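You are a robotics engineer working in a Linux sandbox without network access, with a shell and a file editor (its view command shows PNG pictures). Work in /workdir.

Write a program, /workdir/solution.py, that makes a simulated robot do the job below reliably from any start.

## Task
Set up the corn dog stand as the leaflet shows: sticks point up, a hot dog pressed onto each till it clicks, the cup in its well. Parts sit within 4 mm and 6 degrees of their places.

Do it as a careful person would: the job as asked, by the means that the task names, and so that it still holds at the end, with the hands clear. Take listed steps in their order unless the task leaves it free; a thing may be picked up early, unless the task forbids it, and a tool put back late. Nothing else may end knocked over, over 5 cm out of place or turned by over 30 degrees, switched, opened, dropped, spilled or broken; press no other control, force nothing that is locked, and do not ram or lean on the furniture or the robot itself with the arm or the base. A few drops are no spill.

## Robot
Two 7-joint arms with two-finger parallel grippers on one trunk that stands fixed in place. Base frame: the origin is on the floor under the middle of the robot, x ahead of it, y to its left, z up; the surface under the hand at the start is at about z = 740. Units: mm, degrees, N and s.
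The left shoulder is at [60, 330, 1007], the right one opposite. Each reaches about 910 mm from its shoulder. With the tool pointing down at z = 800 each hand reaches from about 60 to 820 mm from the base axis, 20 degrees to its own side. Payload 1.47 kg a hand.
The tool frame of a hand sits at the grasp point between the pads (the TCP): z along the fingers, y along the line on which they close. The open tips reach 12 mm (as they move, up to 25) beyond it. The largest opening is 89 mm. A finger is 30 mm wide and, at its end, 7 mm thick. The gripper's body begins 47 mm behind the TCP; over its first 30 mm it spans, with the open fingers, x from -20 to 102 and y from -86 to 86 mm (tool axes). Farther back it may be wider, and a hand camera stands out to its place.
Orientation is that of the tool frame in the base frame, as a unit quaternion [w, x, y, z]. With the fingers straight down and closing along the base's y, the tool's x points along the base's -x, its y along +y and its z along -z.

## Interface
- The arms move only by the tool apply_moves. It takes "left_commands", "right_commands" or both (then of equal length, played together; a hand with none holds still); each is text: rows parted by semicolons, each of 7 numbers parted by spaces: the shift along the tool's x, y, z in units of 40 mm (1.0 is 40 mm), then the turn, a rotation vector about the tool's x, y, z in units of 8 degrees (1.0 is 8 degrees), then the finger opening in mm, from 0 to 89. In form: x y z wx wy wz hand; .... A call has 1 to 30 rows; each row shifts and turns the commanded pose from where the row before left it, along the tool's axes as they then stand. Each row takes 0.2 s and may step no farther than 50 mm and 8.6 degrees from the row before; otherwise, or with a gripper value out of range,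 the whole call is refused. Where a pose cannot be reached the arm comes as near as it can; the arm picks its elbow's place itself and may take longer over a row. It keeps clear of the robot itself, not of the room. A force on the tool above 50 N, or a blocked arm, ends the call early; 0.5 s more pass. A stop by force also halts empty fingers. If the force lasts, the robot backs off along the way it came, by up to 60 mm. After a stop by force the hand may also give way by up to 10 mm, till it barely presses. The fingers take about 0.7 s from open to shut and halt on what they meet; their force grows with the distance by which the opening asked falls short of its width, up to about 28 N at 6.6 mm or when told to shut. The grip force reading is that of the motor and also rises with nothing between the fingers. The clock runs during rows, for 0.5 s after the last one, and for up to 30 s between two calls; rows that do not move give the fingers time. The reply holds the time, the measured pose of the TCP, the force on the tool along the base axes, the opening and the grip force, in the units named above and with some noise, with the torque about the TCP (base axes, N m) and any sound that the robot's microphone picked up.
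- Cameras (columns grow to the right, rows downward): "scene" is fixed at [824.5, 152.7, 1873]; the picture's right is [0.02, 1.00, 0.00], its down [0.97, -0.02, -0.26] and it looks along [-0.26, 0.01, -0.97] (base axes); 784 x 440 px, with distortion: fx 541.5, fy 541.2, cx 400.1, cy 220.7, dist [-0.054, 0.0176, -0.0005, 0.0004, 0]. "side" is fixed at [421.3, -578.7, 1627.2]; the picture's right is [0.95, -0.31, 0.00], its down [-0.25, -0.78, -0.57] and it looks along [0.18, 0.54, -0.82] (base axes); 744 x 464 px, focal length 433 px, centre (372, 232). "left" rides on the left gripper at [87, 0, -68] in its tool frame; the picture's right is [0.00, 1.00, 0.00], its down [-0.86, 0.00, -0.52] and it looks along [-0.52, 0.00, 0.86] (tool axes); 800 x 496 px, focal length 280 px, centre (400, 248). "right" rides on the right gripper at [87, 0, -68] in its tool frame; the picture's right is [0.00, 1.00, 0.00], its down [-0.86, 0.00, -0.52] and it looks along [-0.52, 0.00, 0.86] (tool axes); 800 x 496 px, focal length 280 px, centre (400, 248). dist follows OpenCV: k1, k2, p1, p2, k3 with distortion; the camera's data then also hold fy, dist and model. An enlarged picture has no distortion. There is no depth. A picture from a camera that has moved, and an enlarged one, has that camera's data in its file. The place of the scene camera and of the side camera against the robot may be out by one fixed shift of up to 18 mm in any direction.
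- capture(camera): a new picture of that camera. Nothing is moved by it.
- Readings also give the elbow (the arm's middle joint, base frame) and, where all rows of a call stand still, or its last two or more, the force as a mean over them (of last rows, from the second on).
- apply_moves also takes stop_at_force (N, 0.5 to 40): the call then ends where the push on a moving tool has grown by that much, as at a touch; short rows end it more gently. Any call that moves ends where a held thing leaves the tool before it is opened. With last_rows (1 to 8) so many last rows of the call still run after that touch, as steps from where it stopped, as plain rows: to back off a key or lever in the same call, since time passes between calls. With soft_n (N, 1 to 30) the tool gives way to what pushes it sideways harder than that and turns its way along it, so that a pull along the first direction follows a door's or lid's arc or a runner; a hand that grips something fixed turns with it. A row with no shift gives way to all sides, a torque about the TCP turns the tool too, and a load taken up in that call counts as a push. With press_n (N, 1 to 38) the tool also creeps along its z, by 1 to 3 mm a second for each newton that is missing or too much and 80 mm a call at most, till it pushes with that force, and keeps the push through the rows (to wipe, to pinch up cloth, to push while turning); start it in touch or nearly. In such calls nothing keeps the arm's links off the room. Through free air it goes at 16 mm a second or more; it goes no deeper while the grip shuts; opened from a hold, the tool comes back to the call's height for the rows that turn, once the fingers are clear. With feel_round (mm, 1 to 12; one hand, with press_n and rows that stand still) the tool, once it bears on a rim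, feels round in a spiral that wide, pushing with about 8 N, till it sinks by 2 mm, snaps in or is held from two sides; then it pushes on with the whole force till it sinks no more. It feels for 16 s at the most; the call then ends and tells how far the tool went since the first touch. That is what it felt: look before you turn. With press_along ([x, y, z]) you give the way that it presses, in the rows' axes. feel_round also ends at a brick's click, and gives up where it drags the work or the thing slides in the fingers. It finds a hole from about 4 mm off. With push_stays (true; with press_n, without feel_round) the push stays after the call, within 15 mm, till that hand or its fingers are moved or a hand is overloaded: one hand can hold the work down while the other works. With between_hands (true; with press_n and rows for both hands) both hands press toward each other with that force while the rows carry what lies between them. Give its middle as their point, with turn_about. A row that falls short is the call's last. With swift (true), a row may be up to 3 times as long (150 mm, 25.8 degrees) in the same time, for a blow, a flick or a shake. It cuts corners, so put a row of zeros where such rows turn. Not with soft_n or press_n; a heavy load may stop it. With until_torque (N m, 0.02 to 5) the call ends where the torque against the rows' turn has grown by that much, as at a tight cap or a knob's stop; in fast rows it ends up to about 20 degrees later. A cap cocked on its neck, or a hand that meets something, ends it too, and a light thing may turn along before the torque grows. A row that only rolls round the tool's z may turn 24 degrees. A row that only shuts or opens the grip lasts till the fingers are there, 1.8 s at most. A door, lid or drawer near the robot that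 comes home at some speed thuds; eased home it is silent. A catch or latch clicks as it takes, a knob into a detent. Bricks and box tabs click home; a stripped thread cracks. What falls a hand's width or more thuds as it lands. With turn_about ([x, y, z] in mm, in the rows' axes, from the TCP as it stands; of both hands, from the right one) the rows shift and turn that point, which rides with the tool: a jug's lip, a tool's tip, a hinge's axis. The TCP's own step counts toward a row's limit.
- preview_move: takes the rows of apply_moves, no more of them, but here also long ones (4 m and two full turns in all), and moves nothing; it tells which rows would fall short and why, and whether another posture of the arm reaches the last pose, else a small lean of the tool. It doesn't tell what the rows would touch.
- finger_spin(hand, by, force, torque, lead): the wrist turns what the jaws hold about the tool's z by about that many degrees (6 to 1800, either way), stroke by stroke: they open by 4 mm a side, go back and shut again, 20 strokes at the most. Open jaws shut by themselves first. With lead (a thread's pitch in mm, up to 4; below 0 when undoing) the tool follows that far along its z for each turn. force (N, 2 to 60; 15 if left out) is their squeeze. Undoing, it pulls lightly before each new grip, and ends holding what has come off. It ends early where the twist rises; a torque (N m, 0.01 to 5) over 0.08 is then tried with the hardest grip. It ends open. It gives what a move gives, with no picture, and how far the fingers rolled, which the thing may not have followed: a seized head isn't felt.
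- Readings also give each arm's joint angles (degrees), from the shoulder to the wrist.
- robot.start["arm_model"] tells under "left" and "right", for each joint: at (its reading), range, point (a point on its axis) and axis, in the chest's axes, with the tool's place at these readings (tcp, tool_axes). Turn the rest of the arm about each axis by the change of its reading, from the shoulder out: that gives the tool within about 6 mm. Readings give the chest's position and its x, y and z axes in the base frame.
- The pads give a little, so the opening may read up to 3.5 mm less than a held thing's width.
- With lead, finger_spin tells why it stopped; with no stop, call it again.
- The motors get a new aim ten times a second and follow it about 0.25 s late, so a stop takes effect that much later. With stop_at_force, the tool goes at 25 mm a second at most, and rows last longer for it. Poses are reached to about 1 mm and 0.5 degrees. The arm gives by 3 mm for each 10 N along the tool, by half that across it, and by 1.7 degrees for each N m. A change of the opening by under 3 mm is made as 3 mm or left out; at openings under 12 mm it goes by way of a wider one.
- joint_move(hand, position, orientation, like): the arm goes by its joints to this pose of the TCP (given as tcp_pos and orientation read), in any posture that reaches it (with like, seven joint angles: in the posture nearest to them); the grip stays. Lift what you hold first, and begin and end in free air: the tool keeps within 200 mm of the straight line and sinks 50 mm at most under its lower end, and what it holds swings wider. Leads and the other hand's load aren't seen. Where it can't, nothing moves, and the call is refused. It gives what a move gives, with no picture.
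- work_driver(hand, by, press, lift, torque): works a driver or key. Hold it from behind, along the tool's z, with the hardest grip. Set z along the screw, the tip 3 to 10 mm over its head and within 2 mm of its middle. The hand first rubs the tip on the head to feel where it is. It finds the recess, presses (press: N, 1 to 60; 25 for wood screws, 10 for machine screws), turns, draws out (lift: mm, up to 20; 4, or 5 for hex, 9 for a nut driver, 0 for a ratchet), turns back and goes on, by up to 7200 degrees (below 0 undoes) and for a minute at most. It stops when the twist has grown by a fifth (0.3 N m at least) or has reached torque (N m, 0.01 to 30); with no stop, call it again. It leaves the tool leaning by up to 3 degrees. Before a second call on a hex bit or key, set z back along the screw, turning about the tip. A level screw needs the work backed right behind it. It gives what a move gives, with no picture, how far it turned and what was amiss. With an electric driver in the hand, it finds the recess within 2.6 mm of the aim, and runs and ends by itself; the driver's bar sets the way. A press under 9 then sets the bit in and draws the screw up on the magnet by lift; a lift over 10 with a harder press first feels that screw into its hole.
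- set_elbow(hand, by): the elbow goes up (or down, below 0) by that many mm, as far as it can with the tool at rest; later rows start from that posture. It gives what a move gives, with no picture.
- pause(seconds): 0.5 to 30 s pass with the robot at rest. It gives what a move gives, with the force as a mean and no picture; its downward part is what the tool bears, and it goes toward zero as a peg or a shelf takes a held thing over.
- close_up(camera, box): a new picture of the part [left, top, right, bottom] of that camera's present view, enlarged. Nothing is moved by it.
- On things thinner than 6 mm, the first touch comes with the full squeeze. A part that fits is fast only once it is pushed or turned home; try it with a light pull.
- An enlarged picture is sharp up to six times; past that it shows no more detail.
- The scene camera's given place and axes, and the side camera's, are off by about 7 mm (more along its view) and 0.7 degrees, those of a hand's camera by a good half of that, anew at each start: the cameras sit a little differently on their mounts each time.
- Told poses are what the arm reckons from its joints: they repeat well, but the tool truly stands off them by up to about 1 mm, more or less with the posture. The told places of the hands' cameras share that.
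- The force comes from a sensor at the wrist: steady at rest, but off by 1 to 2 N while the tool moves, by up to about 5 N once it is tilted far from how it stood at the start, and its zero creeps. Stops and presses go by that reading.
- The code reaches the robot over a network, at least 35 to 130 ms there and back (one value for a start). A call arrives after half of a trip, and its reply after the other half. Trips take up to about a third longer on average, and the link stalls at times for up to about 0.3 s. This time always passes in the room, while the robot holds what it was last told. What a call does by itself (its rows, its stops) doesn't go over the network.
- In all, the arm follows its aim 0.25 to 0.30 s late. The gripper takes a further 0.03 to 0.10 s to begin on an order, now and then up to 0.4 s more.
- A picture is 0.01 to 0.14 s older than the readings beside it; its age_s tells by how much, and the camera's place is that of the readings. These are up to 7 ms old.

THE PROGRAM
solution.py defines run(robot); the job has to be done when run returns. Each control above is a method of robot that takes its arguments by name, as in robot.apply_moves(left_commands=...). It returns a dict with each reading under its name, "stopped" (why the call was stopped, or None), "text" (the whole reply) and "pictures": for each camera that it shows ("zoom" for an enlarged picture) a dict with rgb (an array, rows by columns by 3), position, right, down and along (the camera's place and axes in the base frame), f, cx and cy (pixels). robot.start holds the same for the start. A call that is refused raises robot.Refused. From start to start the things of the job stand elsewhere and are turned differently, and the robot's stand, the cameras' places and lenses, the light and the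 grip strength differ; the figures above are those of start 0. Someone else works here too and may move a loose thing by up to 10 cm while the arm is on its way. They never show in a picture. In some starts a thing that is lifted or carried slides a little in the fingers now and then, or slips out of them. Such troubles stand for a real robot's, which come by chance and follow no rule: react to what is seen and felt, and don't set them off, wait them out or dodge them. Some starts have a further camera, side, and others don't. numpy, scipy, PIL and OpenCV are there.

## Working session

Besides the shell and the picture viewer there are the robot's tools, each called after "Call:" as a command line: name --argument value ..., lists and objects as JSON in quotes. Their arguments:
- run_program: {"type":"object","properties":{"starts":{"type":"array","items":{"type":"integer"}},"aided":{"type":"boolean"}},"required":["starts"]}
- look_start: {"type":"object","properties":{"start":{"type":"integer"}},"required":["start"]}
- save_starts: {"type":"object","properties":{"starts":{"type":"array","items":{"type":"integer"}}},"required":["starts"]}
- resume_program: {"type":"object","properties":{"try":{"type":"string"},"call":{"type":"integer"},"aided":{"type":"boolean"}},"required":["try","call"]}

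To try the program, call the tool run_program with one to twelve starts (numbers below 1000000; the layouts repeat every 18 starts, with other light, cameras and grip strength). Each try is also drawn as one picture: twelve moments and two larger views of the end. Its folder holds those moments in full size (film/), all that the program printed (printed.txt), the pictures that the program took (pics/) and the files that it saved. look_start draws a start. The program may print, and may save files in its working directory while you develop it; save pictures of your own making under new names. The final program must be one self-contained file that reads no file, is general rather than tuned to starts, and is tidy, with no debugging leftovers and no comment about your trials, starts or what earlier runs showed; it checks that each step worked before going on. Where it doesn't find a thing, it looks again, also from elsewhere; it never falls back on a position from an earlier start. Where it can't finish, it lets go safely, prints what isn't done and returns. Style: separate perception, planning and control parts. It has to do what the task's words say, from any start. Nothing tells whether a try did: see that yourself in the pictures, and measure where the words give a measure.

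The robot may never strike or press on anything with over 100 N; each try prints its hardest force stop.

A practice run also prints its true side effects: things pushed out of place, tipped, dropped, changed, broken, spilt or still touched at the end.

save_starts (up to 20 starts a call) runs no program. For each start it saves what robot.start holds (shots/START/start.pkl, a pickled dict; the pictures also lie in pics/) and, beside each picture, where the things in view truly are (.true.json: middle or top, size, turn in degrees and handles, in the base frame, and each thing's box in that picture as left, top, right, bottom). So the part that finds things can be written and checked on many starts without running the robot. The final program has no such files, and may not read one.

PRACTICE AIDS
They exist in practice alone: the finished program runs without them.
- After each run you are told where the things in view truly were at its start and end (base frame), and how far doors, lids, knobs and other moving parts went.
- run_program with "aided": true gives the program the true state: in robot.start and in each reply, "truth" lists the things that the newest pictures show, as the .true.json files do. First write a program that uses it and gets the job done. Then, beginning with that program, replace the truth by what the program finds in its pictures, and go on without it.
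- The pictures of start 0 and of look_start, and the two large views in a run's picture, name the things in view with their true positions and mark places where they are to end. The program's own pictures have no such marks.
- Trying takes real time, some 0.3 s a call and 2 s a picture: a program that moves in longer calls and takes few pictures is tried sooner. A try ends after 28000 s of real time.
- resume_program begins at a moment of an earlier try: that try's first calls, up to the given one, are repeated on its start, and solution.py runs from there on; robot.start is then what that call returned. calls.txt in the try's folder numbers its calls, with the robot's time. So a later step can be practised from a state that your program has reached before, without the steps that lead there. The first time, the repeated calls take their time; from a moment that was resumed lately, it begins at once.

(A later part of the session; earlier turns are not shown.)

View /tmp/m.png

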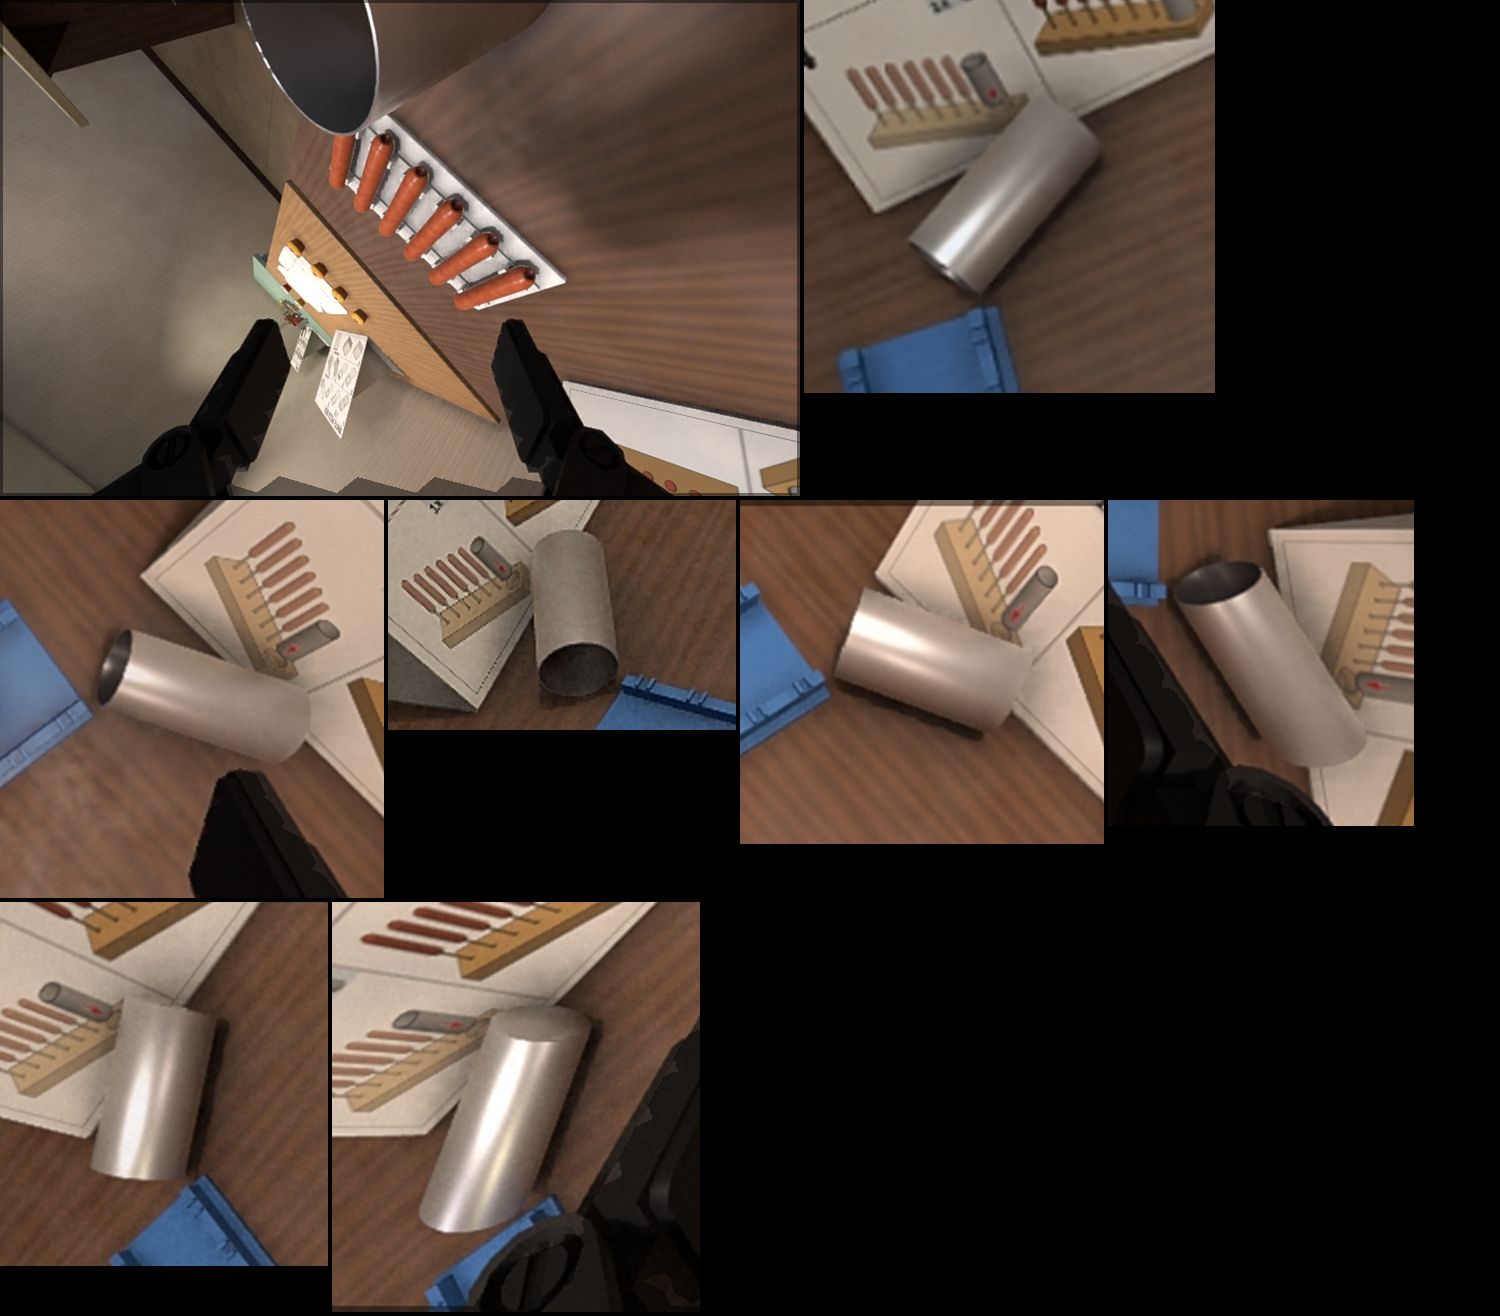

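```bash
cd /workdir && grep -n "class Obstacles" -A75 src/c_plan.py | cut -d- -f2- ; grep -n "^def hand_balls" -A42 src/c_plan.py | cut -d- -f2-
```

```text
142:class Obstacles:
    """The table and what stands on it, as solids with a distance to any point."""

    def __init__(self, scene, without=()):
        self.table_z, self.doubt = scene.table_z, scene.doubt
        self.parts = [part for part in scene.parts() if not any(part is other for other in without)]
        self.boxes = []
        if scene.block:
            self._add_box(scene.block, (0, 0, -BLOCK_SIZE[2] / 2), BLOCK_SIZE)
        for tray, pose in scene.trays.items():
            self._add_box(pose, (0, 0, tray.plate / 2), (tray.length, tray.width, tray.plate))
            for side in (-1, 1):
                self._add_box(pose, (0, side * tray.rail_offset, tray.rail_top / 2),
                              (tray.length, RAIL_WIDTH, tray.rail_top))
        if scene.leaflet:
            self._add_box(leaflet_face(scene.leaflet), (85, 0, 0), (200, LEAFLET_WIDTH + 30, LEAFLET_SLANT + 30))

    def _add_box(self, pose, centre, size):
        self.boxes.append((Pose(pose.to_base(centre), pose.R), np.array(size) / 2))

    def clearance(self, centres, radii):
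        """For each set of balls (the last two axes of centres), its least gap to anything."""
        flat = centres.reshape(-1, 3)
        sizes = np.broadcast_to(radii, centres.shape[:-1]).ravel()
        gap = flat[:, 2] - self.table_z
        low = np.flatnonzero(gap - sizes < 340.0)
        gap[low] = np.minimum(gap[low], self.distances(flat[low])) - self.doubt
        return (gap - sizes).reshape(centres.shape[:-1]).min(-1)

    def distances(self, points):
        """From each point to the nearest thing on the table."""
        nearest = np.full(len(points), np.inf)
        for pose, half in self.boxes:
            nearest = np.minimum(nearest, self._outside(np.abs(pose.to_local(points)) - half))
        for part in self.parts:
            offset = points - part.middle
            along = offset @ part.axis
            across = np.sqrt(np.maximum((offset ** 2).sum(1) - along ** 2, 0.0))
            beyond = np.column_stack([across - part.kind.radius, np.abs(along) - part.kind.length / 2])
            nearest = np.minimum(nearest, self._outside(beyond))
        return nearest

    @staticmethod
    def _outside(beyond):
        return np.sqrt((np.maximum(beyond, 0.0) ** 2).sum(1)) + np.minimum(beyond.max(1), 0.0)

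    def hand_clearance(self, poses, opening, load=None):
        """The least gap of the gripper, and of the part that it holds, at each pose."""
        centres, radii = loaded_hand_balls(opening, load)
        return self.clearance(np.stack([pose.to_base(centres) for pose in poses]), radii)


def loaded_hand_balls(opening, load):
    balls = [hand_balls(opening)] + ([part_balls(load)] if load else [])
    return np.vstack([b[0] for b in balls]), np.concatenate([b[1] for b in balls])

114:def hand_balls(opening):
    """Balls that cover the gripper, in the tool frame; those of the bulky parts are generous."""
    tip, half = finger_reach(opening), opening / 2
    balls = []
    for side in (-1, 1):
        balls += [(x, side * (half + 3.5), tip - back, 3.5)
                  for x in (-11.5, -4, 4, 11.5) for back in (3.5, 10, 18, 27, 36)]
        balls += [(x, side * (half + 9.5), tip - back, 4.0) for x in (-4.5, 4.5) for back in (12, 20, 28, 36)]
        knuckle = np.array([half + 10, tip - 49])
        corner = np.array([half + 45 - 0.11 * opening, tip - 67 - 0.17 * opening])
        balls += [(x, side * y, z, 8.5) for x in (-6, 6) for y, z in np.linspace(knuckle, corner, 5)]
    balls += [(x, y, -62, 21) for x in (-5, 11) for y in (-36, -18, 0, 18, 36)]
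    balls += [(0, y, -90, 34) for y in (-27, 0, 27)]
    balls += [(0, y, z, 42) for y in (-16, 16) for z in (-120, -150)]
    balls += [(0, 0, z, 48) for z in (-185, -220)]
    balls += [(-45, y, z, 19) for y in (-6, 6) for z in (-88, -112)]
    balls += [(91, 0, -81, 27), (68, 0, -101, 13), (50, 0, -112, 13)]
    balls = np.array(balls, float)
    return balls[:, :3], balls[:, 3]


def part_balls(part):
    kind = part.kind
    inset = kind.radius * (0.3 if kind is CUP else 1.0)
    count = int(kind.length / max(kind.radius, 8.0)) + 1
    return part.at(np.linspace(inset, kind.length - inset, count)), np.full(count, kind.radius)


class Obstacles:
    """The table and what stands on it, as solids with a distance to any point."""

    def __init__(self, scene, without=()):
        self.table_z, self.doubt = scene.table_z, scene.doubt
        self.parts = [part for part in scene.parts() if not any(part is other for other in without)]
        self.boxes = []
        if scene.block:
            self._add_box(scene.block, (0, 0, -BLOCK_SIZE[2] / 2), BLOCK_SIZE)
        for tray, pose in scene.trays.items():
            self._add_box(pose, (0, 0, tray.plate / 2), (tray.length, tray.width, tray.plate))
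            for side in (-1, 1):
                self._add_box(pose, (0, side * tray.rail_offset, tray.rail_top / 2),
                              (tray.length, RAIL_WIDTH, tray.rail_top))
        if scene.leaflet:
```

```bash
cd /workdir && wc -l src/*.py && cat build.sh && cat src/a_head.py && cat src/b_see2.py
```

```text
   284 src/a_head.py
   284 src/b_see.py
   199 src/b_see2.py
   254 src/b_see3.py
   197 src/c_plan.py
   448 src/d_plan2.py
   127 src/e_control.py
   379 src/f_job.py
   332 src/g_job2.py
  2504 total
#!/bin/sh
cd /workdir; cat src/*.py > solution.py; for f in "$@"; do cat $f >> solution.py; done; python -c "import ast;ast.parse(open('solution.py').read())"; wc -l solution.py
"""Set up the corn dog stand: six sticks into the block, a hot dog onto each, the cup into its well.

Units are mm, N and radians unless a name says otherwise; places are in the robot's base frame.
The file has five parts: geometry, perception, planning, control and the job itself.
"""
import contextlib
import copy
import enum
import itertools
from dataclasses import dataclass, field, replace

import cv2
import numpy as np
from scipy import ndimage
from scipy.optimize import least_squares
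from scipy.spatial.transform import Rotation

# ======================================================================================
# Geometry: the parts' dimensions and small helpers
# ======================================================================================

UP = np.array([0.0, 0.0, 1.0])
HANDS = ("left", "right")
NOMINAL_TABLE_Z = 740.0
ARM_ERROR = 0.8       # how far a hand may truly stand off its reading, along each axis

BLOCK_SIZE = (360.0, 100.0, 36.0)
HOLES = range(6)
HOLE_OFFSETS = -155.0 + 46.0 * np.array(HOLES)  # along the block, from its middle toward the well
HOLE_RADIUS, HOLE_DEPTH, CHAMFER = 3.5, 30.0, 2.0
HOT_DOG_RISE = 56.5                           # of a hot dog's foot over the block, once it has clicked
WELL_OFFSET, WELL_RADIUS, WELL_DEPTH = 137.0, 29.6, 24.0


@dataclass(frozen=True)
class Kind:
    """A kind of round part."""
    name: str
    radius: float
    length: float
    opening: float        # finger opening for taking it and for letting it go
    profile: tuple        # (distance from the foot, radius) along its outside

    def radius_at(self, distances):
        return np.interp(distances, *np.array(self.profile).T)


STICK = Kind("stick", 2.9, 150.0, 20.0, ((0, 2.6), (0.6, 2.9), (138, 2.9), (150, 0.8)))
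HOT_DOG = Kind("hot dog", 10.8, 125.0, 30.0,
               ((0, 5.5), (0.4, 6.9), (1.6, 8.2), (3.5, 9.3), (5.9, 10.1), (8.7, 10.65), (11.8, 10.8),
                (114, 10.8), (116.8, 10.5), (119.5, 9.4), (121.8, 7.7), (123.5, 5.4), (124.6, 2.8), (125, 0)))
CUP = Kind("cup", 29.0, 130.0, 67.0, ((0, 29), (130, 29)))
CUP_MOUTH = 28.0                              # its inner radius
PLACES = {STICK: HOLES, HOT_DOG: HOLES, CUP: range(1)}      # the numbers of each kind's places in the stand


@dataclass(frozen=True)
class Tray:
    """A plate with two notched rails across which six parts lie."""
    length: float
    width: float
    plate: float          # thickness of the plate
    rail_offset: float    # from the middle line to the middle of a rail
    rail_floor: float     # height of the rails
    rail_top: float       # height of the pegs on them
    part_height: float    # height of the axis of a part in its notches


STICK_REST = Tray(260.0, 110.0, 6.0, 42.0, 18.0, 22.0, 21.0)
RIBBED_BOARD = Tray(270.0, 140.0, 6.0, 38.0, 9.5, 21.0, 20.3)
TRAY_OF = {STICK: STICK_REST, HOT_DOG: RIBBED_BOARD}
RAIL_WIDTH = 10.0
NOTCH_OFFSETS = 43.0 * (np.arange(6) - 2.5)
LEAFLET_WIDTH, LEAFLET_DEPTH, LEAFLET_HEIGHT = 430.0, 160.0, 267.0
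LEAFLET_SLANT = np.hypot(LEAFLET_DEPTH, LEAFLET_HEIGHT)


def other_hand(hand):
    return HANDS[hand == "left"]


def finger_reach(opening):
    """How far the fingertips stand beyond the TCP at the most; the fingers swing on links."""
    return np.sqrt(50.0 ** 2 - ((opening - 21.0) / 2) ** 2) - 25.0


def unit(vector):
    vector = np.asarray(vector, float)
    return vector / np.linalg.norm(vector, axis=-1, keepdims=True)


def heading(angle):
    return np.array([np.cos(angle), np.sin(angle), 0.0])


def bearing(vector):
    return float(np.arctan2(vector[1], vector[0]))


def turn(rotation_vector):
    return Rotation.from_rotvec(rotation_vector).as_matrix()


def axes_from(z_axis, x_hint):
    """The rotation matrix with this z axis and its x axis nearest to the hint."""
    z = unit(z_axis)
    x = unit(np.asarray(x_hint, float) - z * np.dot(x_hint, z))
    return np.column_stack([x, np.cross(z, x), z])


def angle_between(a, b):
    return float(np.arccos(np.clip(np.dot(unit(a), unit(b)), -1.0, 1.0)))


def turn_between(axes, other):
    return float(np.arccos(np.clip((np.trace(axes.T @ other) - 1) / 2, -1.0, 1.0)))


def level(vector):
    return np.asarray(vector, float) * [1.0, 1.0, 0.0]


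@dataclass(frozen=True, eq=False)
class Pose:
    """A frame: its origin and its axes as columns."""
    p: np.ndarray
    R: np.ndarray

    def to_base(self, points):
        return np.asarray(points, float) @ self.R.T + self.p

    def to_local(self, points):
        return (np.asarray(points, float) - self.p) @ self.R

    def shifted(self, shift):
        return Pose(self.p + shift, self.R)

    def __matmul__(self, other):
        return Pose(self.to_base(other.p), self.R @ other.R)

    def inverse(self):
        return Pose(-self.p @ self.R, self.R.T)


def flat_pose(x, y, z, yaw):
    return Pose(np.array([x, y, z], float), turn(UP * yaw))


def lies_within(pose, size, point):
    return bool((np.abs(pose.to_local(point)[:2]) < np.array(size) / 2).all())


def leaflet_face(leaflet):
    """The middle of the leaflet's face: z up its slope, x toward its back."""
    slope = np.array([LEAFLET_DEPTH, 0.0, LEAFLET_HEIGHT])
    return leaflet @ Pose(slope / 2, axes_from(slope, [1, 0, 0]))


@dataclass(frozen=True, eq=False)
class Part:
    """A round part: its foot (the end that goes down) and the axis from there to its head."""
    kind: Kind
    foot: np.ndarray
    axis: np.ndarray
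    girth: float = 1.0    # how thick it looks, against its kind; a squeezed hot dog is slimmer

    def at(self, distance):
        return self.foot + np.multiply.outer(distance, self.axis)

    @property
    def middle(self):
        return self.at(self.kind.length / 2)

    @property
    def head(self):
        return self.at(self.kind.length)

    def moved(self, pose):
        return Part(self.kind, pose.to_base(self.foot), pose.R @ self.axis, self.girth)

    def reversed(self):
        return Part(self.kind, self.head, -self.axis, self.girth)

    def gripped(self, tool):
        """The part as the closing fingers leave it: midway between the pads and along them."""
        distance, across = (tool.p - self.foot) @ self.axis, tool.R[:, 1]
        grip = self.at(distance) - across * ((self.at(distance) - tool.p) @ across)
        axis = unit(self.axis - across * (self.axis @ across))
        return Part(self.kind, grip - distance * axis, axis, 0.94 if self.kind is HOT_DOG else 1.0)

    def motion_to(self, other):
        """The least motion that lays this part onto the other."""
        axes = Rotation.align_vectors([other.axis], [self.axis])[0].as_matrix()
        return Pose(other.middle - axes @ self.middle, axes)

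    def distance_to(self, other):
        return float(max(np.linalg.norm(self.foot - other.foot), np.linalg.norm(self.head - other.head)))

    def hides(self, eye, points, margin=0.7):
        """Which of the points lie behind the part, seen from the eye."""
        start, rays = eye - self.foot, points - eye
        height, climbs = start @ self.axis, rays @ self.axis + 1e-9
        start, rays = start - height * self.axis, rays - np.outer(climbs, self.axis)
        a, b = (rays ** 2).sum(1) + 1e-9, rays @ start
        root = np.sqrt(np.maximum(b ** 2 - a * (start @ start - (self.kind.radius + margin) ** 2), 0.0))
        ends = (np.array([[-margin], [self.kind.length + margin]]) - height) / climbs
        return (np.maximum((-b - root) / a, ends.min(0)).clip(0.0)
                < np.minimum((-b + root) / a, ends.max(0)).clip(None, 1.0))


@dataclass
class Scene:
    """What is known of the table."""
    table_z: float = NOMINAL_TABLE_Z
    block: Pose = None                             # middle of the top face, x toward the well
    trays: dict = field(default_factory=dict)      # Tray -> Pose on the table, x along the rails
    leaflet: Pose = None                           # middle of its front foot, x toward its back
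    loose: list = field(default_factory=list)      # the parts that lie or stand about
    stand: dict = field(default_factory=dict)      # (kind, number of a place) -> the part that stands there
    doubt: float = 0.0                             # how far off all of these places may be

    def goal(self, kind, number):
        """Where a part is to end."""
        offset = WELL_OFFSET if kind is CUP else HOLE_OFFSETS[number]
        height = {STICK: -HOLE_DEPTH, HOT_DOG: HOT_DOG_RISE, CUP: -WELL_DEPTH}[kind]
        return Part(kind, self.block.to_base([offset, 0.0, height]), UP)

    def vacant(self, kind):
        return [number for number in PLACES[kind] if (kind, number) not in self.stand]

    def loose_of(self, kind):
        return [part for part in self.loose if part.kind is kind]

    def set_loose(self, kind, parts):
        self.loose = [part for part in self.loose if part.kind is not kind] + parts

    def parts(self):
        return [*self.loose, *self.stand.values()]

    def on_block(self, point):
        return lies_within(self.block, BLOCK_SIZE[:2], point)

    def tray_under(self, point):
        for tray, pose in self.trays.items():
            if lies_within(pose, (tray.length, tray.width), point):
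                return tray
        return None

    def resting_height(self, kind, point):
        """How high the axis of a part is likely to be that lies at this place."""
        tray = self.tray_under(point)
        if tray and tray is TRAY_OF.get(kind):
            return self.table_z + tray.part_height
        return self.table_z + kind.radius + (tray.rail_top if tray else BLOCK_SIZE[2] * self.on_block(point))

    def laid_to_rest(self, rod, eye):
        """A rod that seems to lie level on what is under it, put just there; it looks the same from the eye."""
        heights = [self.resting_height(rod.kind, rod.middle), self.table_z + rod.kind.radius]
        heights += [heights[1] + tray.plate for tray in [self.tray_under(rod.middle)] if tray]
        height = min(heights, key=lambda height: abs(height - rod.middle[2] + 2.0))
        if abs(rod.middle[2] - height) > 7.0 or abs(rod.axis[2]) > 0.06:
            return rod
        foot, head = (end + (eye - end) * (height - end[2]) / (eye[2] - end[2]) for end in (rod.foot, rod.head))
        axis = unit(head - foot)
        return Part(rod.kind, (foot + head - rod.kind.length * axis) / 2, axis)

    def in_notch(self, part):
        if part.kind not in TRAY_OF:
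            return False
        ends = self.trays[TRAY_OF[part.kind]].to_local([part.foot, part.head])
        return abs(ends[:, 1].mean()) < 30.0 and np.abs(ends[:, :1] - NOTCH_OFFSETS).max(0).min() < 9.0

    def move_block(self, pose):
        """Note that the block, with all that stands in it, is at this pose."""
        self.stand = {place: part.moved(pose @ self.block.inverse()) for place, part in self.stand.items()}
        self.block = pose

    def move_tray(self, tray, pose):
        """Note that the tray, with all that lies on it, is at this pose."""
        if tray in self.trays:
            motion = pose @ self.trays[tray].inverse()
            self.loose = [part.moved(motion) if self.tray_under(part.middle) is tray else part
                          for part in self.loose]
        self.trays[tray] = pose


# ---- finding things anywhere on the table, by their colours and shapes ----------------

# Middle and half range of brightness, red against green, and blue against both, all as
# logarithms and taken against the table's own.
WOOD = ((0.68, -0.10, -0.04), (0.49, 0.21, 0.22))
PALE_WOOD = ((0.70, -0.14, 0.02), (0.50, 0.19, 0.25))
BLUE = ((0.10, -0.60, 0.85), (0.70, 0.38, 0.45))
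WHITE = ((0.70, -0.19, 0.25), (0.58, 0.16, 0.17))
RED = ((-0.15, 0.48, -0.45), (0.70, 0.28, 0.40))
GREY = ((0.00, -0.22, 0.30), (1.40, 0.15, 0.20))

CELL = 2.0
TABLE_GRID = np.stack(np.meshgrid(np.arange(260.0, 1060.0, CELL), np.arange(-660.0, 660.0, CELL),
                                  indexing="ij"), -1)


def at_height(places, z):
    return np.concatenate([places, np.full_like(places[..., :1], z)], -1)


def tints_of(rgb):
    red, green, blue = cv2.split(np.log(rgb + np.float32(8.0)))
    return cv2.merge([(red + green + blue) / 3, red - green, blue - (red + green) / 2])


def unclipped(rgb, tint, is_light):
    """The picture, with what its overexposed channels would read if the pixel had this tint."""
    _, red, blue = tint
    expected = np.exp(np.float32([red / 2, -red / 2, blue]))
    clipped, scales = rgb > 228.0, (rgb + np.float32(8.0)) / expected
    scale = np.where(clipped, 0.0, scales).sum(2) / np.maximum((~clipped).sum(2), 1)
    if is_light:      # only light things are ever overexposed in all channels
        scale = np.where(clipped.all(2), scales.max(2), scale)
    return np.where(clipped, np.maximum(rgb, scale[..., None] * expected - 8.0), rgb).astype(np.float32)


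def likeness(view, colour, table_z):
    """For each pixel, how well it has this colour: 0 to 1."""
    rgb = cv2.GaussianBlur(view.rgb, (0, 0), 0.6)
    table = at_height(TABLE_GRID[70:280:4, 100:-100:4].reshape(-1, 2), table_z)
    table = table[view.sees(table)]
    table_rgb = sample(rgb, view.project(table)) if len(table) else rgb.reshape(-1, 3)
    tint = np.median(tints_of(table_rgb[None])[0], 0) + np.float32(colour[0])
    off = ((tints_of(unclipped(rgb, tint, colour[0][0] > 0.5)) - tint) / np.float32(colour[1])) ** 2
    return np.exp(-(off * off).sum(2))


def standing_out(view, width):
    """For each pixel, how plainly it belongs to something narrower than so many pixels: 0 to 1."""
    ground = cv2.medianBlur(view.rgb.astype(np.uint8), 2 * int(np.clip(1.5 * width, 3, 30)) + 1)
    off = (tints_of(cv2.GaussianBlur(view.rgb, (0, 0), 0.8)) - tints_of(ground)) / np.float32([0.16, 0.045, 0.09])
    return 1.0 - np.exp(-(off * off).sum(2))


def rod_likeness(view, kind, table_z):
    """For each pixel, how much it looks like a stick, which may lie on wood, or like a hot dog: 0 to 1."""
    if kind is HOT_DOG:
        return likeness(view, RED, table_z)
    width = 2 * kind.radius * view.focal[0] / max(view.pose.p[2] - table_z - 20.0, 50.0)
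    return likeness(view, PALE_WOOD, table_z) * standing_out(view, width)


class TopView:
    """A picture of one value per pixel, laid onto a level plane over the table."""

    BORDER = 150        # cells; templates reach no farther

    def __init__(self, view, image, z, unseen=0.0):
        laid = sample((image - np.float32(unseen)) * view.open, view.project(at_height(TABLE_GRID, z)))
        self.cells = np.pad(laid, self.BORDER) + np.float32(unseen)

    def mean(self, template, yaw=0.0):
        """For each place, the mean value at the template's points, with it laid there at this yaw."""
        rows, columns = TABLE_GRID.shape[:2]
        offsets = np.rint(template @ turn(UP * yaw)[:2, :2].T / CELL).astype(int) + self.BORDER
        total = np.zeros((rows, columns), np.float32)
        for i, j in offsets:
            total += self.cells[i:i + rows, j:j + columns]
        return total / len(offsets)


def lattice(xs, ys):
    return np.array([(x, y) for x in xs for y in ys], float)


def frame_points(length, width, along=8, across=3):
    """Points round a rectangle."""
    x, y = length / 2, width / 2
    return np.vstack([lattice(np.linspace(-x, x, along), (-y, y)),
                      lattice((-x, x), np.linspace(-y, y, across + 2)[1:-1])])


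def best_places(score_at, yaws, count=1, footprint=(60.0, 60.0)):
    """The highest peaks of score_at(yaw) over places and yaws, as (score, x, y, yaw), best first."""
    best = np.full(TABLE_GRID.shape[:2], -np.inf, np.float32)
    best_yaw = np.zeros_like(best)
    for yaw in yaws:
        score = score_at(yaw)
        best_yaw[score > best] = yaw
        best = np.maximum(best, score)
    peaks = []
    for _ in range(count):
        cell = np.unravel_index(best.argmax(), best.shape)
        peaks.append((float(best[cell]), *TABLE_GRID[cell], float(best_yaw[cell])))
        offsets = (TABLE_GRID - TABLE_GRID[cell]) @ turn(UP * best_yaw[cell])[:2, :2]
        best[(np.abs(offsets) < footprint).all(2)] = -np.inf
    return peaks


def find_block(view, table_z):
    """The block's pose, or None."""
    length, width, height = BLOCK_SIZE
    z = table_z + height
    wood = TopView(view, likeness(view, WOOD, table_z), z, 0.5)
    inside, outside = frame_points(length - 14, width - 14), frame_points(length + 50, width + 50)
    peaks = best_places(lambda yaw: wood.mean(inside, yaw) - wood.mean(outside, yaw),
                        np.radians(np.arange(0, 180, 3)), 2, (length / 2, width / 2))
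    found = [settle_block(view, flat_pose(x, y, z, yaw + way))
             for score, x, y, yaw in peaks if score > 0.25 for way in (0.0, np.pi)]
    merit, block = max(found, key=lambda pair: pair[0], default=(0, None))
    return block if merit > 105 else None


def settle_block(view, guess):
    """How well the block's edges are seen near this guess, and its pose; shadows may mislead the guess lengthways."""
    def outline_of(values, _):
        return block_outline(slid(guess, values), view.pose.p, [])

    square = fit_outline([view], outline_of, [0.1, 8, 0.1, 0.05], (8, 4)).values
    slides = [square + [along, 0.0, 0.0, 0.0] for along in np.arange(-140.0, 141.0, 5.0)]
    fit = fit_outline([view], outline_of, [50, 8, 12, 0.05], (6, 3, 2), *likeliest([view], outline_of, slides, 1, 5.0))
    return fit.merit(), slid(guess, fit.values * [1, 1, 0, 1])


def find_tray(view, tray, table_z):
    """The tray's pose, or None."""
    colours = {STICK_REST: (BLUE,), RIBBED_BOARD: (WHITE, RED)}[tray]
    own = TopView(view, sum(likeness(view, colour, table_z) for colour in colours).clip(0, 1),
                  table_z + tray.plate, 0.5)
    inside = frame_points(tray.length - 12, tray.width - 12, 12, 4)
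    outside = frame_points(tray.length + 36, tray.width + 36, 12, 4)
    (score, x, y, yaw), = best_places(lambda yaw: own.mean(inside, yaw) - own.mean(outside, yaw),
                                      np.radians(np.arange(0, 180, 3)))
    return flat_pose(x, y, table_z, yaw) if score > 0.5 else None


def find_leaflet(view, table_z):
    """The leaflet's pose, or None. It faces the robot and leans away from it."""
    white = likeness(view, WHITE, table_z)
    strips = []
    for share, sign in ((-0.07, -1), (0.06, 1), (0.5, 1), (0.94, 1), (1.07, -1)):
        x, y = share * LEAFLET_DEPTH, LEAFLET_WIDTH / 2
        layer = TopView(view, white, table_z + share * LEAFLET_HEIGHT, 0.5)
        strips.append((layer, lattice([x], np.linspace(12 - y, y - 12, 8)), sign / (2.5 + sign / 2)))
        if sign > 0:
            strips += [(layer, lattice([x], (12 - y, y - 12)), 0.2), (layer, lattice([x], (-y - 14, y + 14)), -0.2)]
    (score, x, y, yaw), = best_places(
        lambda yaw: sum(weight * layer.mean(points, yaw) for layer, points, weight in strips),
        np.radians(np.arange(-45, 46, 3)))
    return flat_pose(x, y, table_z, yaw) if score > 0.75 else None


def find_rods(view, kind, table_z, z, count=9):
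    """Sticks or hot dogs that lie at about this height, as (score, part); either end may be the foot."""
    top = TopView(view, rod_likeness(view, kind, table_z), z)
    half, flank = kind.length / 2, kind.radius + 5.0
    stretches = [np.linspace(6 - half, -4, 7), np.linspace(4, half - 6, 7)]
    beyond = np.array([-14.0, -7.0, 7.0, 14.0]) + [-half, -half, half, half]
    core = (-0.6 * kind.radius, 0.6 * kind.radius) if kind is HOT_DOG else (0.0,)

    def ridge(xs, yaw):
        flanks = [top.mean(lattice(xs, [y]), yaw) for y in (-flank, flank)]
        return top.mean(lattice(xs, core), yaw) - np.maximum(*flanks)

    def score_at(yaw):
        return np.minimum(*(ridge(xs, yaw) for xs in stretches)) - 0.6 * ridge(beyond, yaw).clip(0)

    peaks = best_places(score_at, np.radians(np.arange(0, 180, 2)), count, (half, kind.radius + 7.0))
    return [(score, Part(kind, np.array([x, y, z]) - half * heading(yaw), heading(yaw)))
            for score, x, y, yaw in peaks if score > 0.15]


def find_cups(view, table_z):
    """Where the standing cup may be, the likeliest place first: its mouth is a grey disc with a sharp rim."""
    grey = likeness(view, GREY, table_z)
    dark_grey = grey * (1 - likeness(view, WHITE, table_z))
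    plain, dark = (TopView(view, image, table_z + CUP.length) for image in (grey, dark_grey))
    disc = np.vstack([radius * circle(count) for radius, count in ((8, 4), (17, 10), (25, 16))])
    scores = (0.5 * plain.mean(disc) + 0.5 * dark.mean(25 * circle(24))
              - 0.7 * dark.mean(37 * circle(24)) - 0.3 * plain.mean(37 * circle(24)))
    found = []
    for score, x, y, _ in best_places(lambda _: scores, [0.0], 10, (40.0, 40.0)):
        fitter, steps = PartFitter([view], Part(CUP, np.array([x, y, table_z]), UP)), np.arange(-6.0, 6.1, 3.0)
        starts = fitter.likeliest(guesses_round([np.zeros(6)], across=steps, sideways=steps), 1)
        cup, fit = fitter.fit([6.0, 6.0, 8.0, 0.002, 0.002, 0.001], (3, 2, 2), starts)
        found.append((score + fit.merit() / 100, Part(CUP, level(cup.foot) + table_z * UP, UP)))
    return [cup for score, cup in sorted(found, key=lambda pair: -pair[0]) if score > 0.85]
```

```bash
cd /workdir && cat src/f_job.py
```

```text
# ======================================================================================
# The job
# ======================================================================================

PARKED = np.radians([-42.4, -14.7, -3.1, 115.0, -0.8, 79.5, 134.9])    # either arm, out at its own side
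HAND_FOR = {STICK: "left", HOT_DOG: "right", CUP: "right"}
TRIES = 6
TAPS = [(0.0, 0.0), (1.6, 0.0), (-1.6, 0.0), (0.0, 1.4), (0.0, -1.4), (3.4, 0.0), (-3.4, 0.0)]   # ahead, aside


class Unfinished(Exception):
    """The job can't be brought to its end."""


def oblique(direction, tilt):
    """The way down, tilted by so many degrees toward this level direction."""
    return np.sin(np.radians(tilt)) * unit(level(direction)) - np.cos(np.radians(tilt)) * UP


def looking(ways, weight=6.0, upright=None):
    """A cost for a camera that looks none of these ways, or shows the upright direction across its picture."""
    def cost_of(camera):
        askew = 0.0 if upright is None else 1.5 * (camera.R[:, 0] @ upright) ** 2
        return weight * min(angle_between(camera.R[:, 2], way) for way in ways) ** 2 + askew

    return cost_of


def same_rod(rod, other):
    offset = rod.middle - other.middle
    return (np.linalg.norm(np.cross(offset, other.axis)) < 14.0 and np.linalg.norm(offset) < 60.0
            and abs(rod.axis @ other.axis) > 0.97)


def is_elsewhere(seen, known):
    """Does a rough look show a thing away from where it was known to be?"""
    return not known or np.linalg.norm(seen.p - known.p) > 16.0 or turn_between(aligned(seen, known).R, known.R) > 0.1


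class Workplace:
    """The robot at its table: gets about, and finds out where things are."""

    def __init__(self, robot):
        self.arms = Arms(robot)
        self.cameras = Cameras(robot, self.arms)
        self.scene = Scene(doubt=150.0)
        self.planner = Planner(self.scene, self.arms.models, self.arms.posture)
        self.loads = {}            # hand -> the part in it, in its tool frame
        self.examined = {"stand"}  # what is known from close by: "block", "stand", the kinds of loose parts
        self.pressed = set()       # the places of the hot dogs that are pressed home
        self.wary = False          # has the step in hand gone wrong time and again?

    # ---- getting about ------------------------------------------------------------

    def travel(self, hand, posture, pose=None):
        """Bring the arm to the posture through free air; out of a tight place and into one it goes straight."""
        arms, outfit = self.arms, (self.arms.width(hand), self.loads.get(hand))
        if way_out := self.planner.way_out(hand, arms.pose(hand), arms.posture(hand), *outfit):
            arms.move(hand, way_out.poses[0], stop_at=5.0)
        way_in = pose and self.planner.way_out(hand, pose, posture, *outfit)
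        try:
            self.follow_path(hand, *((way_in.posture, way_in.poses[0]) if way_in else (posture, pose)))
        except NoWay as no_way:
            if np.abs(no_way.posture - PARKED).max() > 0.3:
                self.planner.shun(hand, no_way.posture)
            raise
        if way_in and not arms.move(hand, pose, stop_at=5.0):
            arms.move(hand, way_in.poses[0])
            raise Setback(f"the {hand} hand met something on its way")

    def follow_path(self, hand, posture, pose):
        """Go by the joints to the posture; an empty hand may go by way of its parking place."""
        def path_to(goal):
            return self.planner.path(hand, goal, self.arms.width(hand), self.loads.get(hand))

        path = path_to(posture)
        if path is None and hand not in self.loads:
            for step in path_to(PARKED) or []:
                self.arms.swing(hand, step)
            path = path_to(posture)
        if path is None:
            raise NoWay(hand, posture)
        for step in path[:-1]:
            self.arms.swing(hand, step)
        self.arms.swing(hand, path[-1], pose)

    def begin(self, hand, plan):
        """Bring the hand to the start of the stroke that plan gives, planning anew if there is no way there."""
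        for _ in range(3):
            stroke = plan()
            with contextlib.suppress(NoWay):
                if stroke:
                    self.travel(hand, stroke.posture, stroke.poses[0])
                return stroke
        return None

    def park(self, *hands):
        for hand in hands:
            parked = self.arms.models[hand].pose(PARKED)
            if hand not in self.loads and np.linalg.norm(self.arms.pose(hand).p - parked.p) > 15.0:
                self.travel(hand, PARKED)

    def face(self, hand, target, distance, cost_of):
        """Turn the camera of this empty hand on the target; False if there is nowhere to look from."""
        self.park(other_hand(hand))
        mount = self.cameras.mounts[hand]
        stroke = self.begin(hand, lambda: self.planner.viewpoint(hand, mount, target, distance, cost_of))
        self.arms.fingers(hand, 89.0 if stroke else self.arms.opening[hand])
        return stroke is not None

    def look_at(self, hand, target, distance, cost_of):
        if not self.face(hand, target, distance, cost_of):
            raise Setback(f"the {hand} hand has nowhere to look from")
        return self.cameras.look(hand)

    def nearest_hand(self, place, usual):
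        far_over = place[1] * (1.0 if usual == "left" else -1.0) < -120.0
        return other_hand(usual) if far_over and other_hand(usual) in self.cameras.calibrated else usual

    def among_parts(self, view, but=None):
        """The view, with the known parts hiding what lies behind them."""
        return view.among([part for part in self.scene.parts() if part is not but]
                          + [load.moved(self.arms.pose(hand)) for hand, load in self.loads.items()])

    # ---- the whole table ----------------------------------------------------------

    def overviews(self):
        """Views of the table from many places; the fixed cameras' come first, unless they may have misled."""
        def fixed_views():
            for camera in self.cameras.fixed:
                self.park(*HANDS)
                yield self.cameras.look(camera)

        def hand_views():
            for hand, side in zip(HANDS, (1.0, -1.0)):
                for x, y in ((600.0, 100.0), (520.0, 380.0), (780.0, 300.0)):
                    if self.face(hand, np.array([x, side * y, self.scene.table_z]), 420.0, looking([-UP], 3.0)):
                        yield self.cameras.look(hand)

        return itertools.chain(*((hand_views(), fixed_views()) if self.wary else (fixed_views(), hand_views())))

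    def survey(self):
        """Find the leaflet, the block, the trays and the cup, and note what has been moved."""
        scene, missing, views = self.scene, {"leaflet", "block", STICK_REST, RIBBED_BOARD}, []
        for view in self.overviews():
            views.append(view)
            if "leaflet" in missing and (leaflet := find_leaflet(view, scene.table_z)):
                scene.leaflet = leaflet
                missing.remove("leaflet")
            if scene.leaflet:
                view = view.without(leaflet_solid(scene.leaflet, 5.0))
            if "block" in missing and (block := find_block(view, scene.table_z)):
                missing.remove("block")
                if is_elsewhere(block, scene.block):
                    scene.move_block(aligned(block, scene.block))
                    self.examined.discard("block")
            for kind, tray in TRAY_OF.items():
                if tray in missing and (pose := find_tray(view, tray, scene.table_z)):
                    missing.remove(tray)
                    if is_elsewhere(pose, scene.trays.get(tray)):
                        scene.move_tray(tray, aligned(pose, scene.trays.get(tray)))
                        self.examined.discard(kind)
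            if not missing:
                return self.spot_cup(views)
        raise Unfinished("not all of the leaflet, the block and the two trays can be found")

    def likely_cups(self, view):
        scene = self.scene
        return [cup for cup in find_cups(view.without(leaflet_solid(scene.leaflet, -15.0)), scene.table_z)
                if not scene.on_block(cup.foot)]

    def spot_cup(self, views):
        """Note the loose cup's place if these views show it elsewhere."""
        cups = [cup for view in views if self.scene.vacant(CUP) for cup in self.likely_cups(view)]
        if cups and not any(cup.distance_to(known) < 16.0 for cup in cups for known in self.scene.loose_of(CUP)):
            self.scene.set_loose(CUP, cups[:1])
            self.examined.discard(CUP)

    def get_bearings(self):
        """Survey the table, calibrate the cameras on the block, and measure the parts from close by."""
        self.survey()
        self.scene.doubt = min(self.scene.doubt, 35.0)
        for hand, kinds in (("right", (CUP, HOT_DOG)), ("left", (STICK,))):
            if hand not in self.cameras.calibrated:
                self.calibrate(hand)
            self.examine(*kinds)
        self.park(*HANDS)
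        for name in self.cameras.fixed:
            view = self.cameras.look(name)
            if block := find_block(view, self.scene.table_z):
                self.cameras.fixed[name] = calibrate_fixed_camera(view, block, self.scene)
        self.survey()
        self.scene.doubt = 0.0

    def calibrate(self, hand):
        """Find how the camera truly sits on the hand, and the block with it."""
        scene, told, views = self.scene, self.cameras.mounts[hand], []

        def sameness(camera):
            alike = sum(np.exp(-(turn_between(camera.R, view.pose.R) / 1.1) ** 2) for view in views)
            return 4.0 * alike + 4.0 * (1.0 + camera.R[2, 2])

        for _ in range(4):
            views.append(self.look_at(hand, scene.block.p, 260.0, sameness))
        rough_mount, support = calibrate_on_fingers(views, told, self.arms.width(hand))
        if support < 0.6:
            raise Setback(f"the {hand} camera doesn't show its fingers")
        views = [view.posed(view.pose @ told.inverse() @ rough_mount) for view in views]
        guesses = itertools.chain((find_block(view, scene.table_z) for view in views), [scene.block])
        found = next(filter(None, (calibrate_near(views, rough_mount, guess) for guess in guesses if guess)), None)
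        if found is None:
            raise Setback("the block isn't seen alike from all sides")
        mount, block = found
        scene.table_z = block.p[2] - BLOCK_SIZE[2]
        scene.move_block(block)
        self.examined.add("block")
        self.cameras.mounts[hand] = mount
        self.cameras.calibrated.add(hand)

    # ---- things from close by -----------------------------------------------------

    def examine(self, *things):
        """Measure the block, the stand or the loose parts of a kind from close by, unless that is done already."""
        ways = {"block": self.examine_block, "stand": self.examine_stand, CUP: self.examine_cup,
                STICK: lambda: self.examine_rods(STICK), HOT_DOG: lambda: self.examine_rods(HOT_DOG)}
        for thing in things:
            if thing not in self.examined:
                ways[thing]()
                self.examined.add(thing)

    def examine_block(self):
        scene = self.scene
        view = self.look_at(self.nearest_hand(scene.block.p, "right"), scene.block.p, 330.0,
                            looking([-UP], 3.0, scene.block.R[:, 1]))
        scene.move_block(aligned(find_block(view, scene.table_z) or scene.block, scene.block))
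        self.locate_block(view)

    def block_in(self, view):
        """Where this view shows the block, close to where it is thought to be; None if it isn't there."""
        scene = self.scene
        guess = scene.block.shifted((scene.table_z + BLOCK_SIZE[2] - scene.block.p[2]) * UP)
        block, support = measure_block(self.among_parts(view), guess, scene.vacant(STICK))
        return block if support > 0.55 else None

    def locate_block(self, view):
        """Put the block where the arm that took this view reckons it, so that its small errors cancel."""
        block = self.block_in(view)
        if block is None:
            self.examined.discard("block")
            raise Setback("the block isn't where it was")
        self.scene.move_block(block)

    def tied_to_block(self, view):
        """The view, posed so that it shows the block just where it is thought to be."""
        block = self.block_in(view)
        return view.posed(self.scene.block @ block.inverse() @ view.pose) if block else view

    def examine_stand(self):
        """Look at the stand from two sides: note how its parts lean, and which of them aren't there."""
        self.examine("block")
        scene = self.scene
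        along, across = scene.block.R[:, 0], scene.block.R[:, 1]
        views = [self.look_at(self.nearest_hand(scene.block.p, "right"), scene.block.p + 90.0 * UP, 300.0,
                              looking([oblique(way * (across + skew * along), 55) for way in (1, -1)]))
                 for skew in (0.7, -0.7)]
        self.locate_block(views[-1])
        views = [self.tied_to_block(view) for view in views]
        for kind, number in list(scene.stand):
            if kind is STICK and (HOT_DOG, number) in scene.stand:
                continue
            if found := self.measure_placed(kind, number, views):
                scene.stand[kind, number] = found
            elif (kind, number) in self.pressed:
                print("A hot dog that has clicked can't be made out on its stick.")
            else:
                del scene.stand[kind, number]
                self.examined.discard(kind)

    def measure_placed(self, kind, number, views):
        """The part that these views show in this place of the stand, or None."""
        scene, goal = self.scene, self.scene.goal(kind, number)
        views = [self.among_parts(view, but=scene.stand.get((kind, number))) for view in views]
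        if kind is CUP:
            return measure_cup(views, goal, 5.0, floor=scene.block.p[2] + 1.0)
        return measure_standing(views, goal, scene.block)

    def examine_cup(self):
        further = (cup for view in self.overviews() for cup in self.likely_cups(view))
        for guess in itertools.chain(self.scene.loose_of(CUP), further):
            hand = self.nearest_hand(guess.foot, "right")
            if not self.face(hand, guess.head, 200.0, looking([-UP], 3.0)):
                continue
            view = self.cameras.look(hand)
            for near in [cup for cup in self.likely_cups(view) if cup.distance_to(guess) < 130.0] + [guess]:
                if cup := measure_cup([view], near, 10.0):
                    return self.scene.set_loose(CUP, [cup])
        raise Unfinished("the cup can't be found standing on the table")

    def examine_rods(self, kind):
        scene = self.scene
        found, strays = self.rods_on_tray(kind)
        further = (guess for view in self.overviews() for guess in self.likely_rods(view, kind, 0.25))
        guesses = itertools.chain(strays, further)
        while len(found) < len(scene.vacant(kind)) and (guess := next(guesses, None)):
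            if not any(same_rod(guess, known) for known in found):
                rod = self.stray_rod(guess, found)
                if rod and not any(same_rod(rod, known) for known in found):
                    found.append(rod)
        scene.set_loose(kind, found)

    def likely_rods(self, view, kind, least):
        """What looks like a lying rod in this view, each put at the height at which it would rest."""
        scene, rods = self.scene, []
        standing = [part_solid(part, 4.0) for part in scene.stand.values()]
        view = view.without(leaflet_solid(scene.leaflet, 10.0), *standing)
        for score, rod in find_rods(view, kind, scene.table_z, scene.table_z + 18.0):
            rim_of_board = (kind is STICK and scene.tray_under(rod.middle) is RIBBED_BOARD
                            and np.abs(rod.axis @ scene.trays[RIBBED_BOARD].R).max() > 0.995)
            if score > least and not rim_of_board:
                ray = rod.middle - view.pose.p
                rise = scene.resting_height(kind, rod.middle) - rod.middle[2]
                rods.append(Part(kind, rod.foot + ray * rise / ray[2], rod.axis))
        return rods

    def rods_on_tray(self, kind):
        """Measure the tray: the rods that lie in its notches, and what looks like others near by."""
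        scene, tray = self.scene, TRAY_OF[kind]
        known = scene.trays[tray]
        hand = self.nearest_hand(known.p, HAND_FOR[kind])
        top = self.look_at(hand, known.p, 240.0, looking([-UP], upright=known.R[:, 1]))
        rough = find_tray(top.without(leaflet_solid(scene.leaflet, 10.0)), tray, scene.table_z)
        if rough is None:
            raise Setback(f"the tray with the {kind.name}s isn't where it was")
        scene.move_tray(tray, aligned(rough, known))
        guesses = sorted(self.likely_rods(top, kind, 0.3), key=lambda rod: np.linalg.norm(rod.middle - rough.p))
        bare = top.without(*(part_solid(guess, 5.0) for guess in guesses))
        scene.move_tray(tray, centred_on(measure_tray(bare, tray, scene.trays[tray]), guesses))
        views, rods, strays = [top], [], []
        for guess in guesses:
            rod = scene.in_notch(guess) and (measure_lying(top, guess, 20.0)
                                             or measure_lying(top, guess.reversed(), 20.0))
            if not rod:
                strays.append(guess)
            elif not any(same_rod(rod, other) for other in rods):
                rods.append(self.with_foot_first(hand, rod, views))
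        return rods, strays

    def stray_rod(self, guess, known):
        """A rod other than the known ones that lies near this guess; None if there is none."""
        scene, kind = self.scene, guess.kind
        hand = self.nearest_hand(guess.middle, HAND_FOR[kind])
        top = self.look_at(hand, guess.middle, 240.0, looking([-UP], upright=np.cross(UP, guess.axis)))
        near = [rod for rod in self.likely_rods(top, kind, 0.25)
                if np.linalg.norm(level(rod.middle - guess.middle)) < 110.0
                and not any(same_rod(rod, other) for other in known)]
        if not near:
            return None
        views, solids = [top], [part_solid(part, 2.0) for part in [*known, *scene.stand.values()]]
        sides = [oblique(turn(UP * yaw) @ near[0].axis, 45) for yaw in np.radians([55, 125, 235, 305])]
        for _ in range(2):
            views.append(self.look_at(hand, near[0].middle, 220.0, looking(sides, 12.0)))
            if rod := measure_stray([top.without(*solids), views[-1].without(*solids)], near[0], scene.table_z):
                rod = self.with_foot_first(hand, scene.laid_to_rest(rod, top.pose.p), views)
                return scene.laid_to_rest(rod, top.pose.p)
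            sides = sorted(sides, key=lambda way: way @ views[-1].pose.R[:, 2])[:3]
        return None

    def with_foot_first(self, hand, rod, views):
        """The rod with its blunt or bored end as the foot; adds views to the list till that end is plain."""
        evidence = sum(foot_evidence(view, rod) for view in views)
        for way in (1, -1):
            if abs(evidence) < 1.0:
                tilt, distance = (15, 170.0) if rod.kind is STICK else (58, 240.0)
                views.append(self.look_at(hand, rod.middle, distance, looking([oblique(way * rod.axis, tilt)], 20.0)))
                evidence += foot_evidence(views[-1], rod)
        rod = rod if evidence > 0 else rod.reversed()
        return measure_lying(views[0], rod, 12.0) or rod
```

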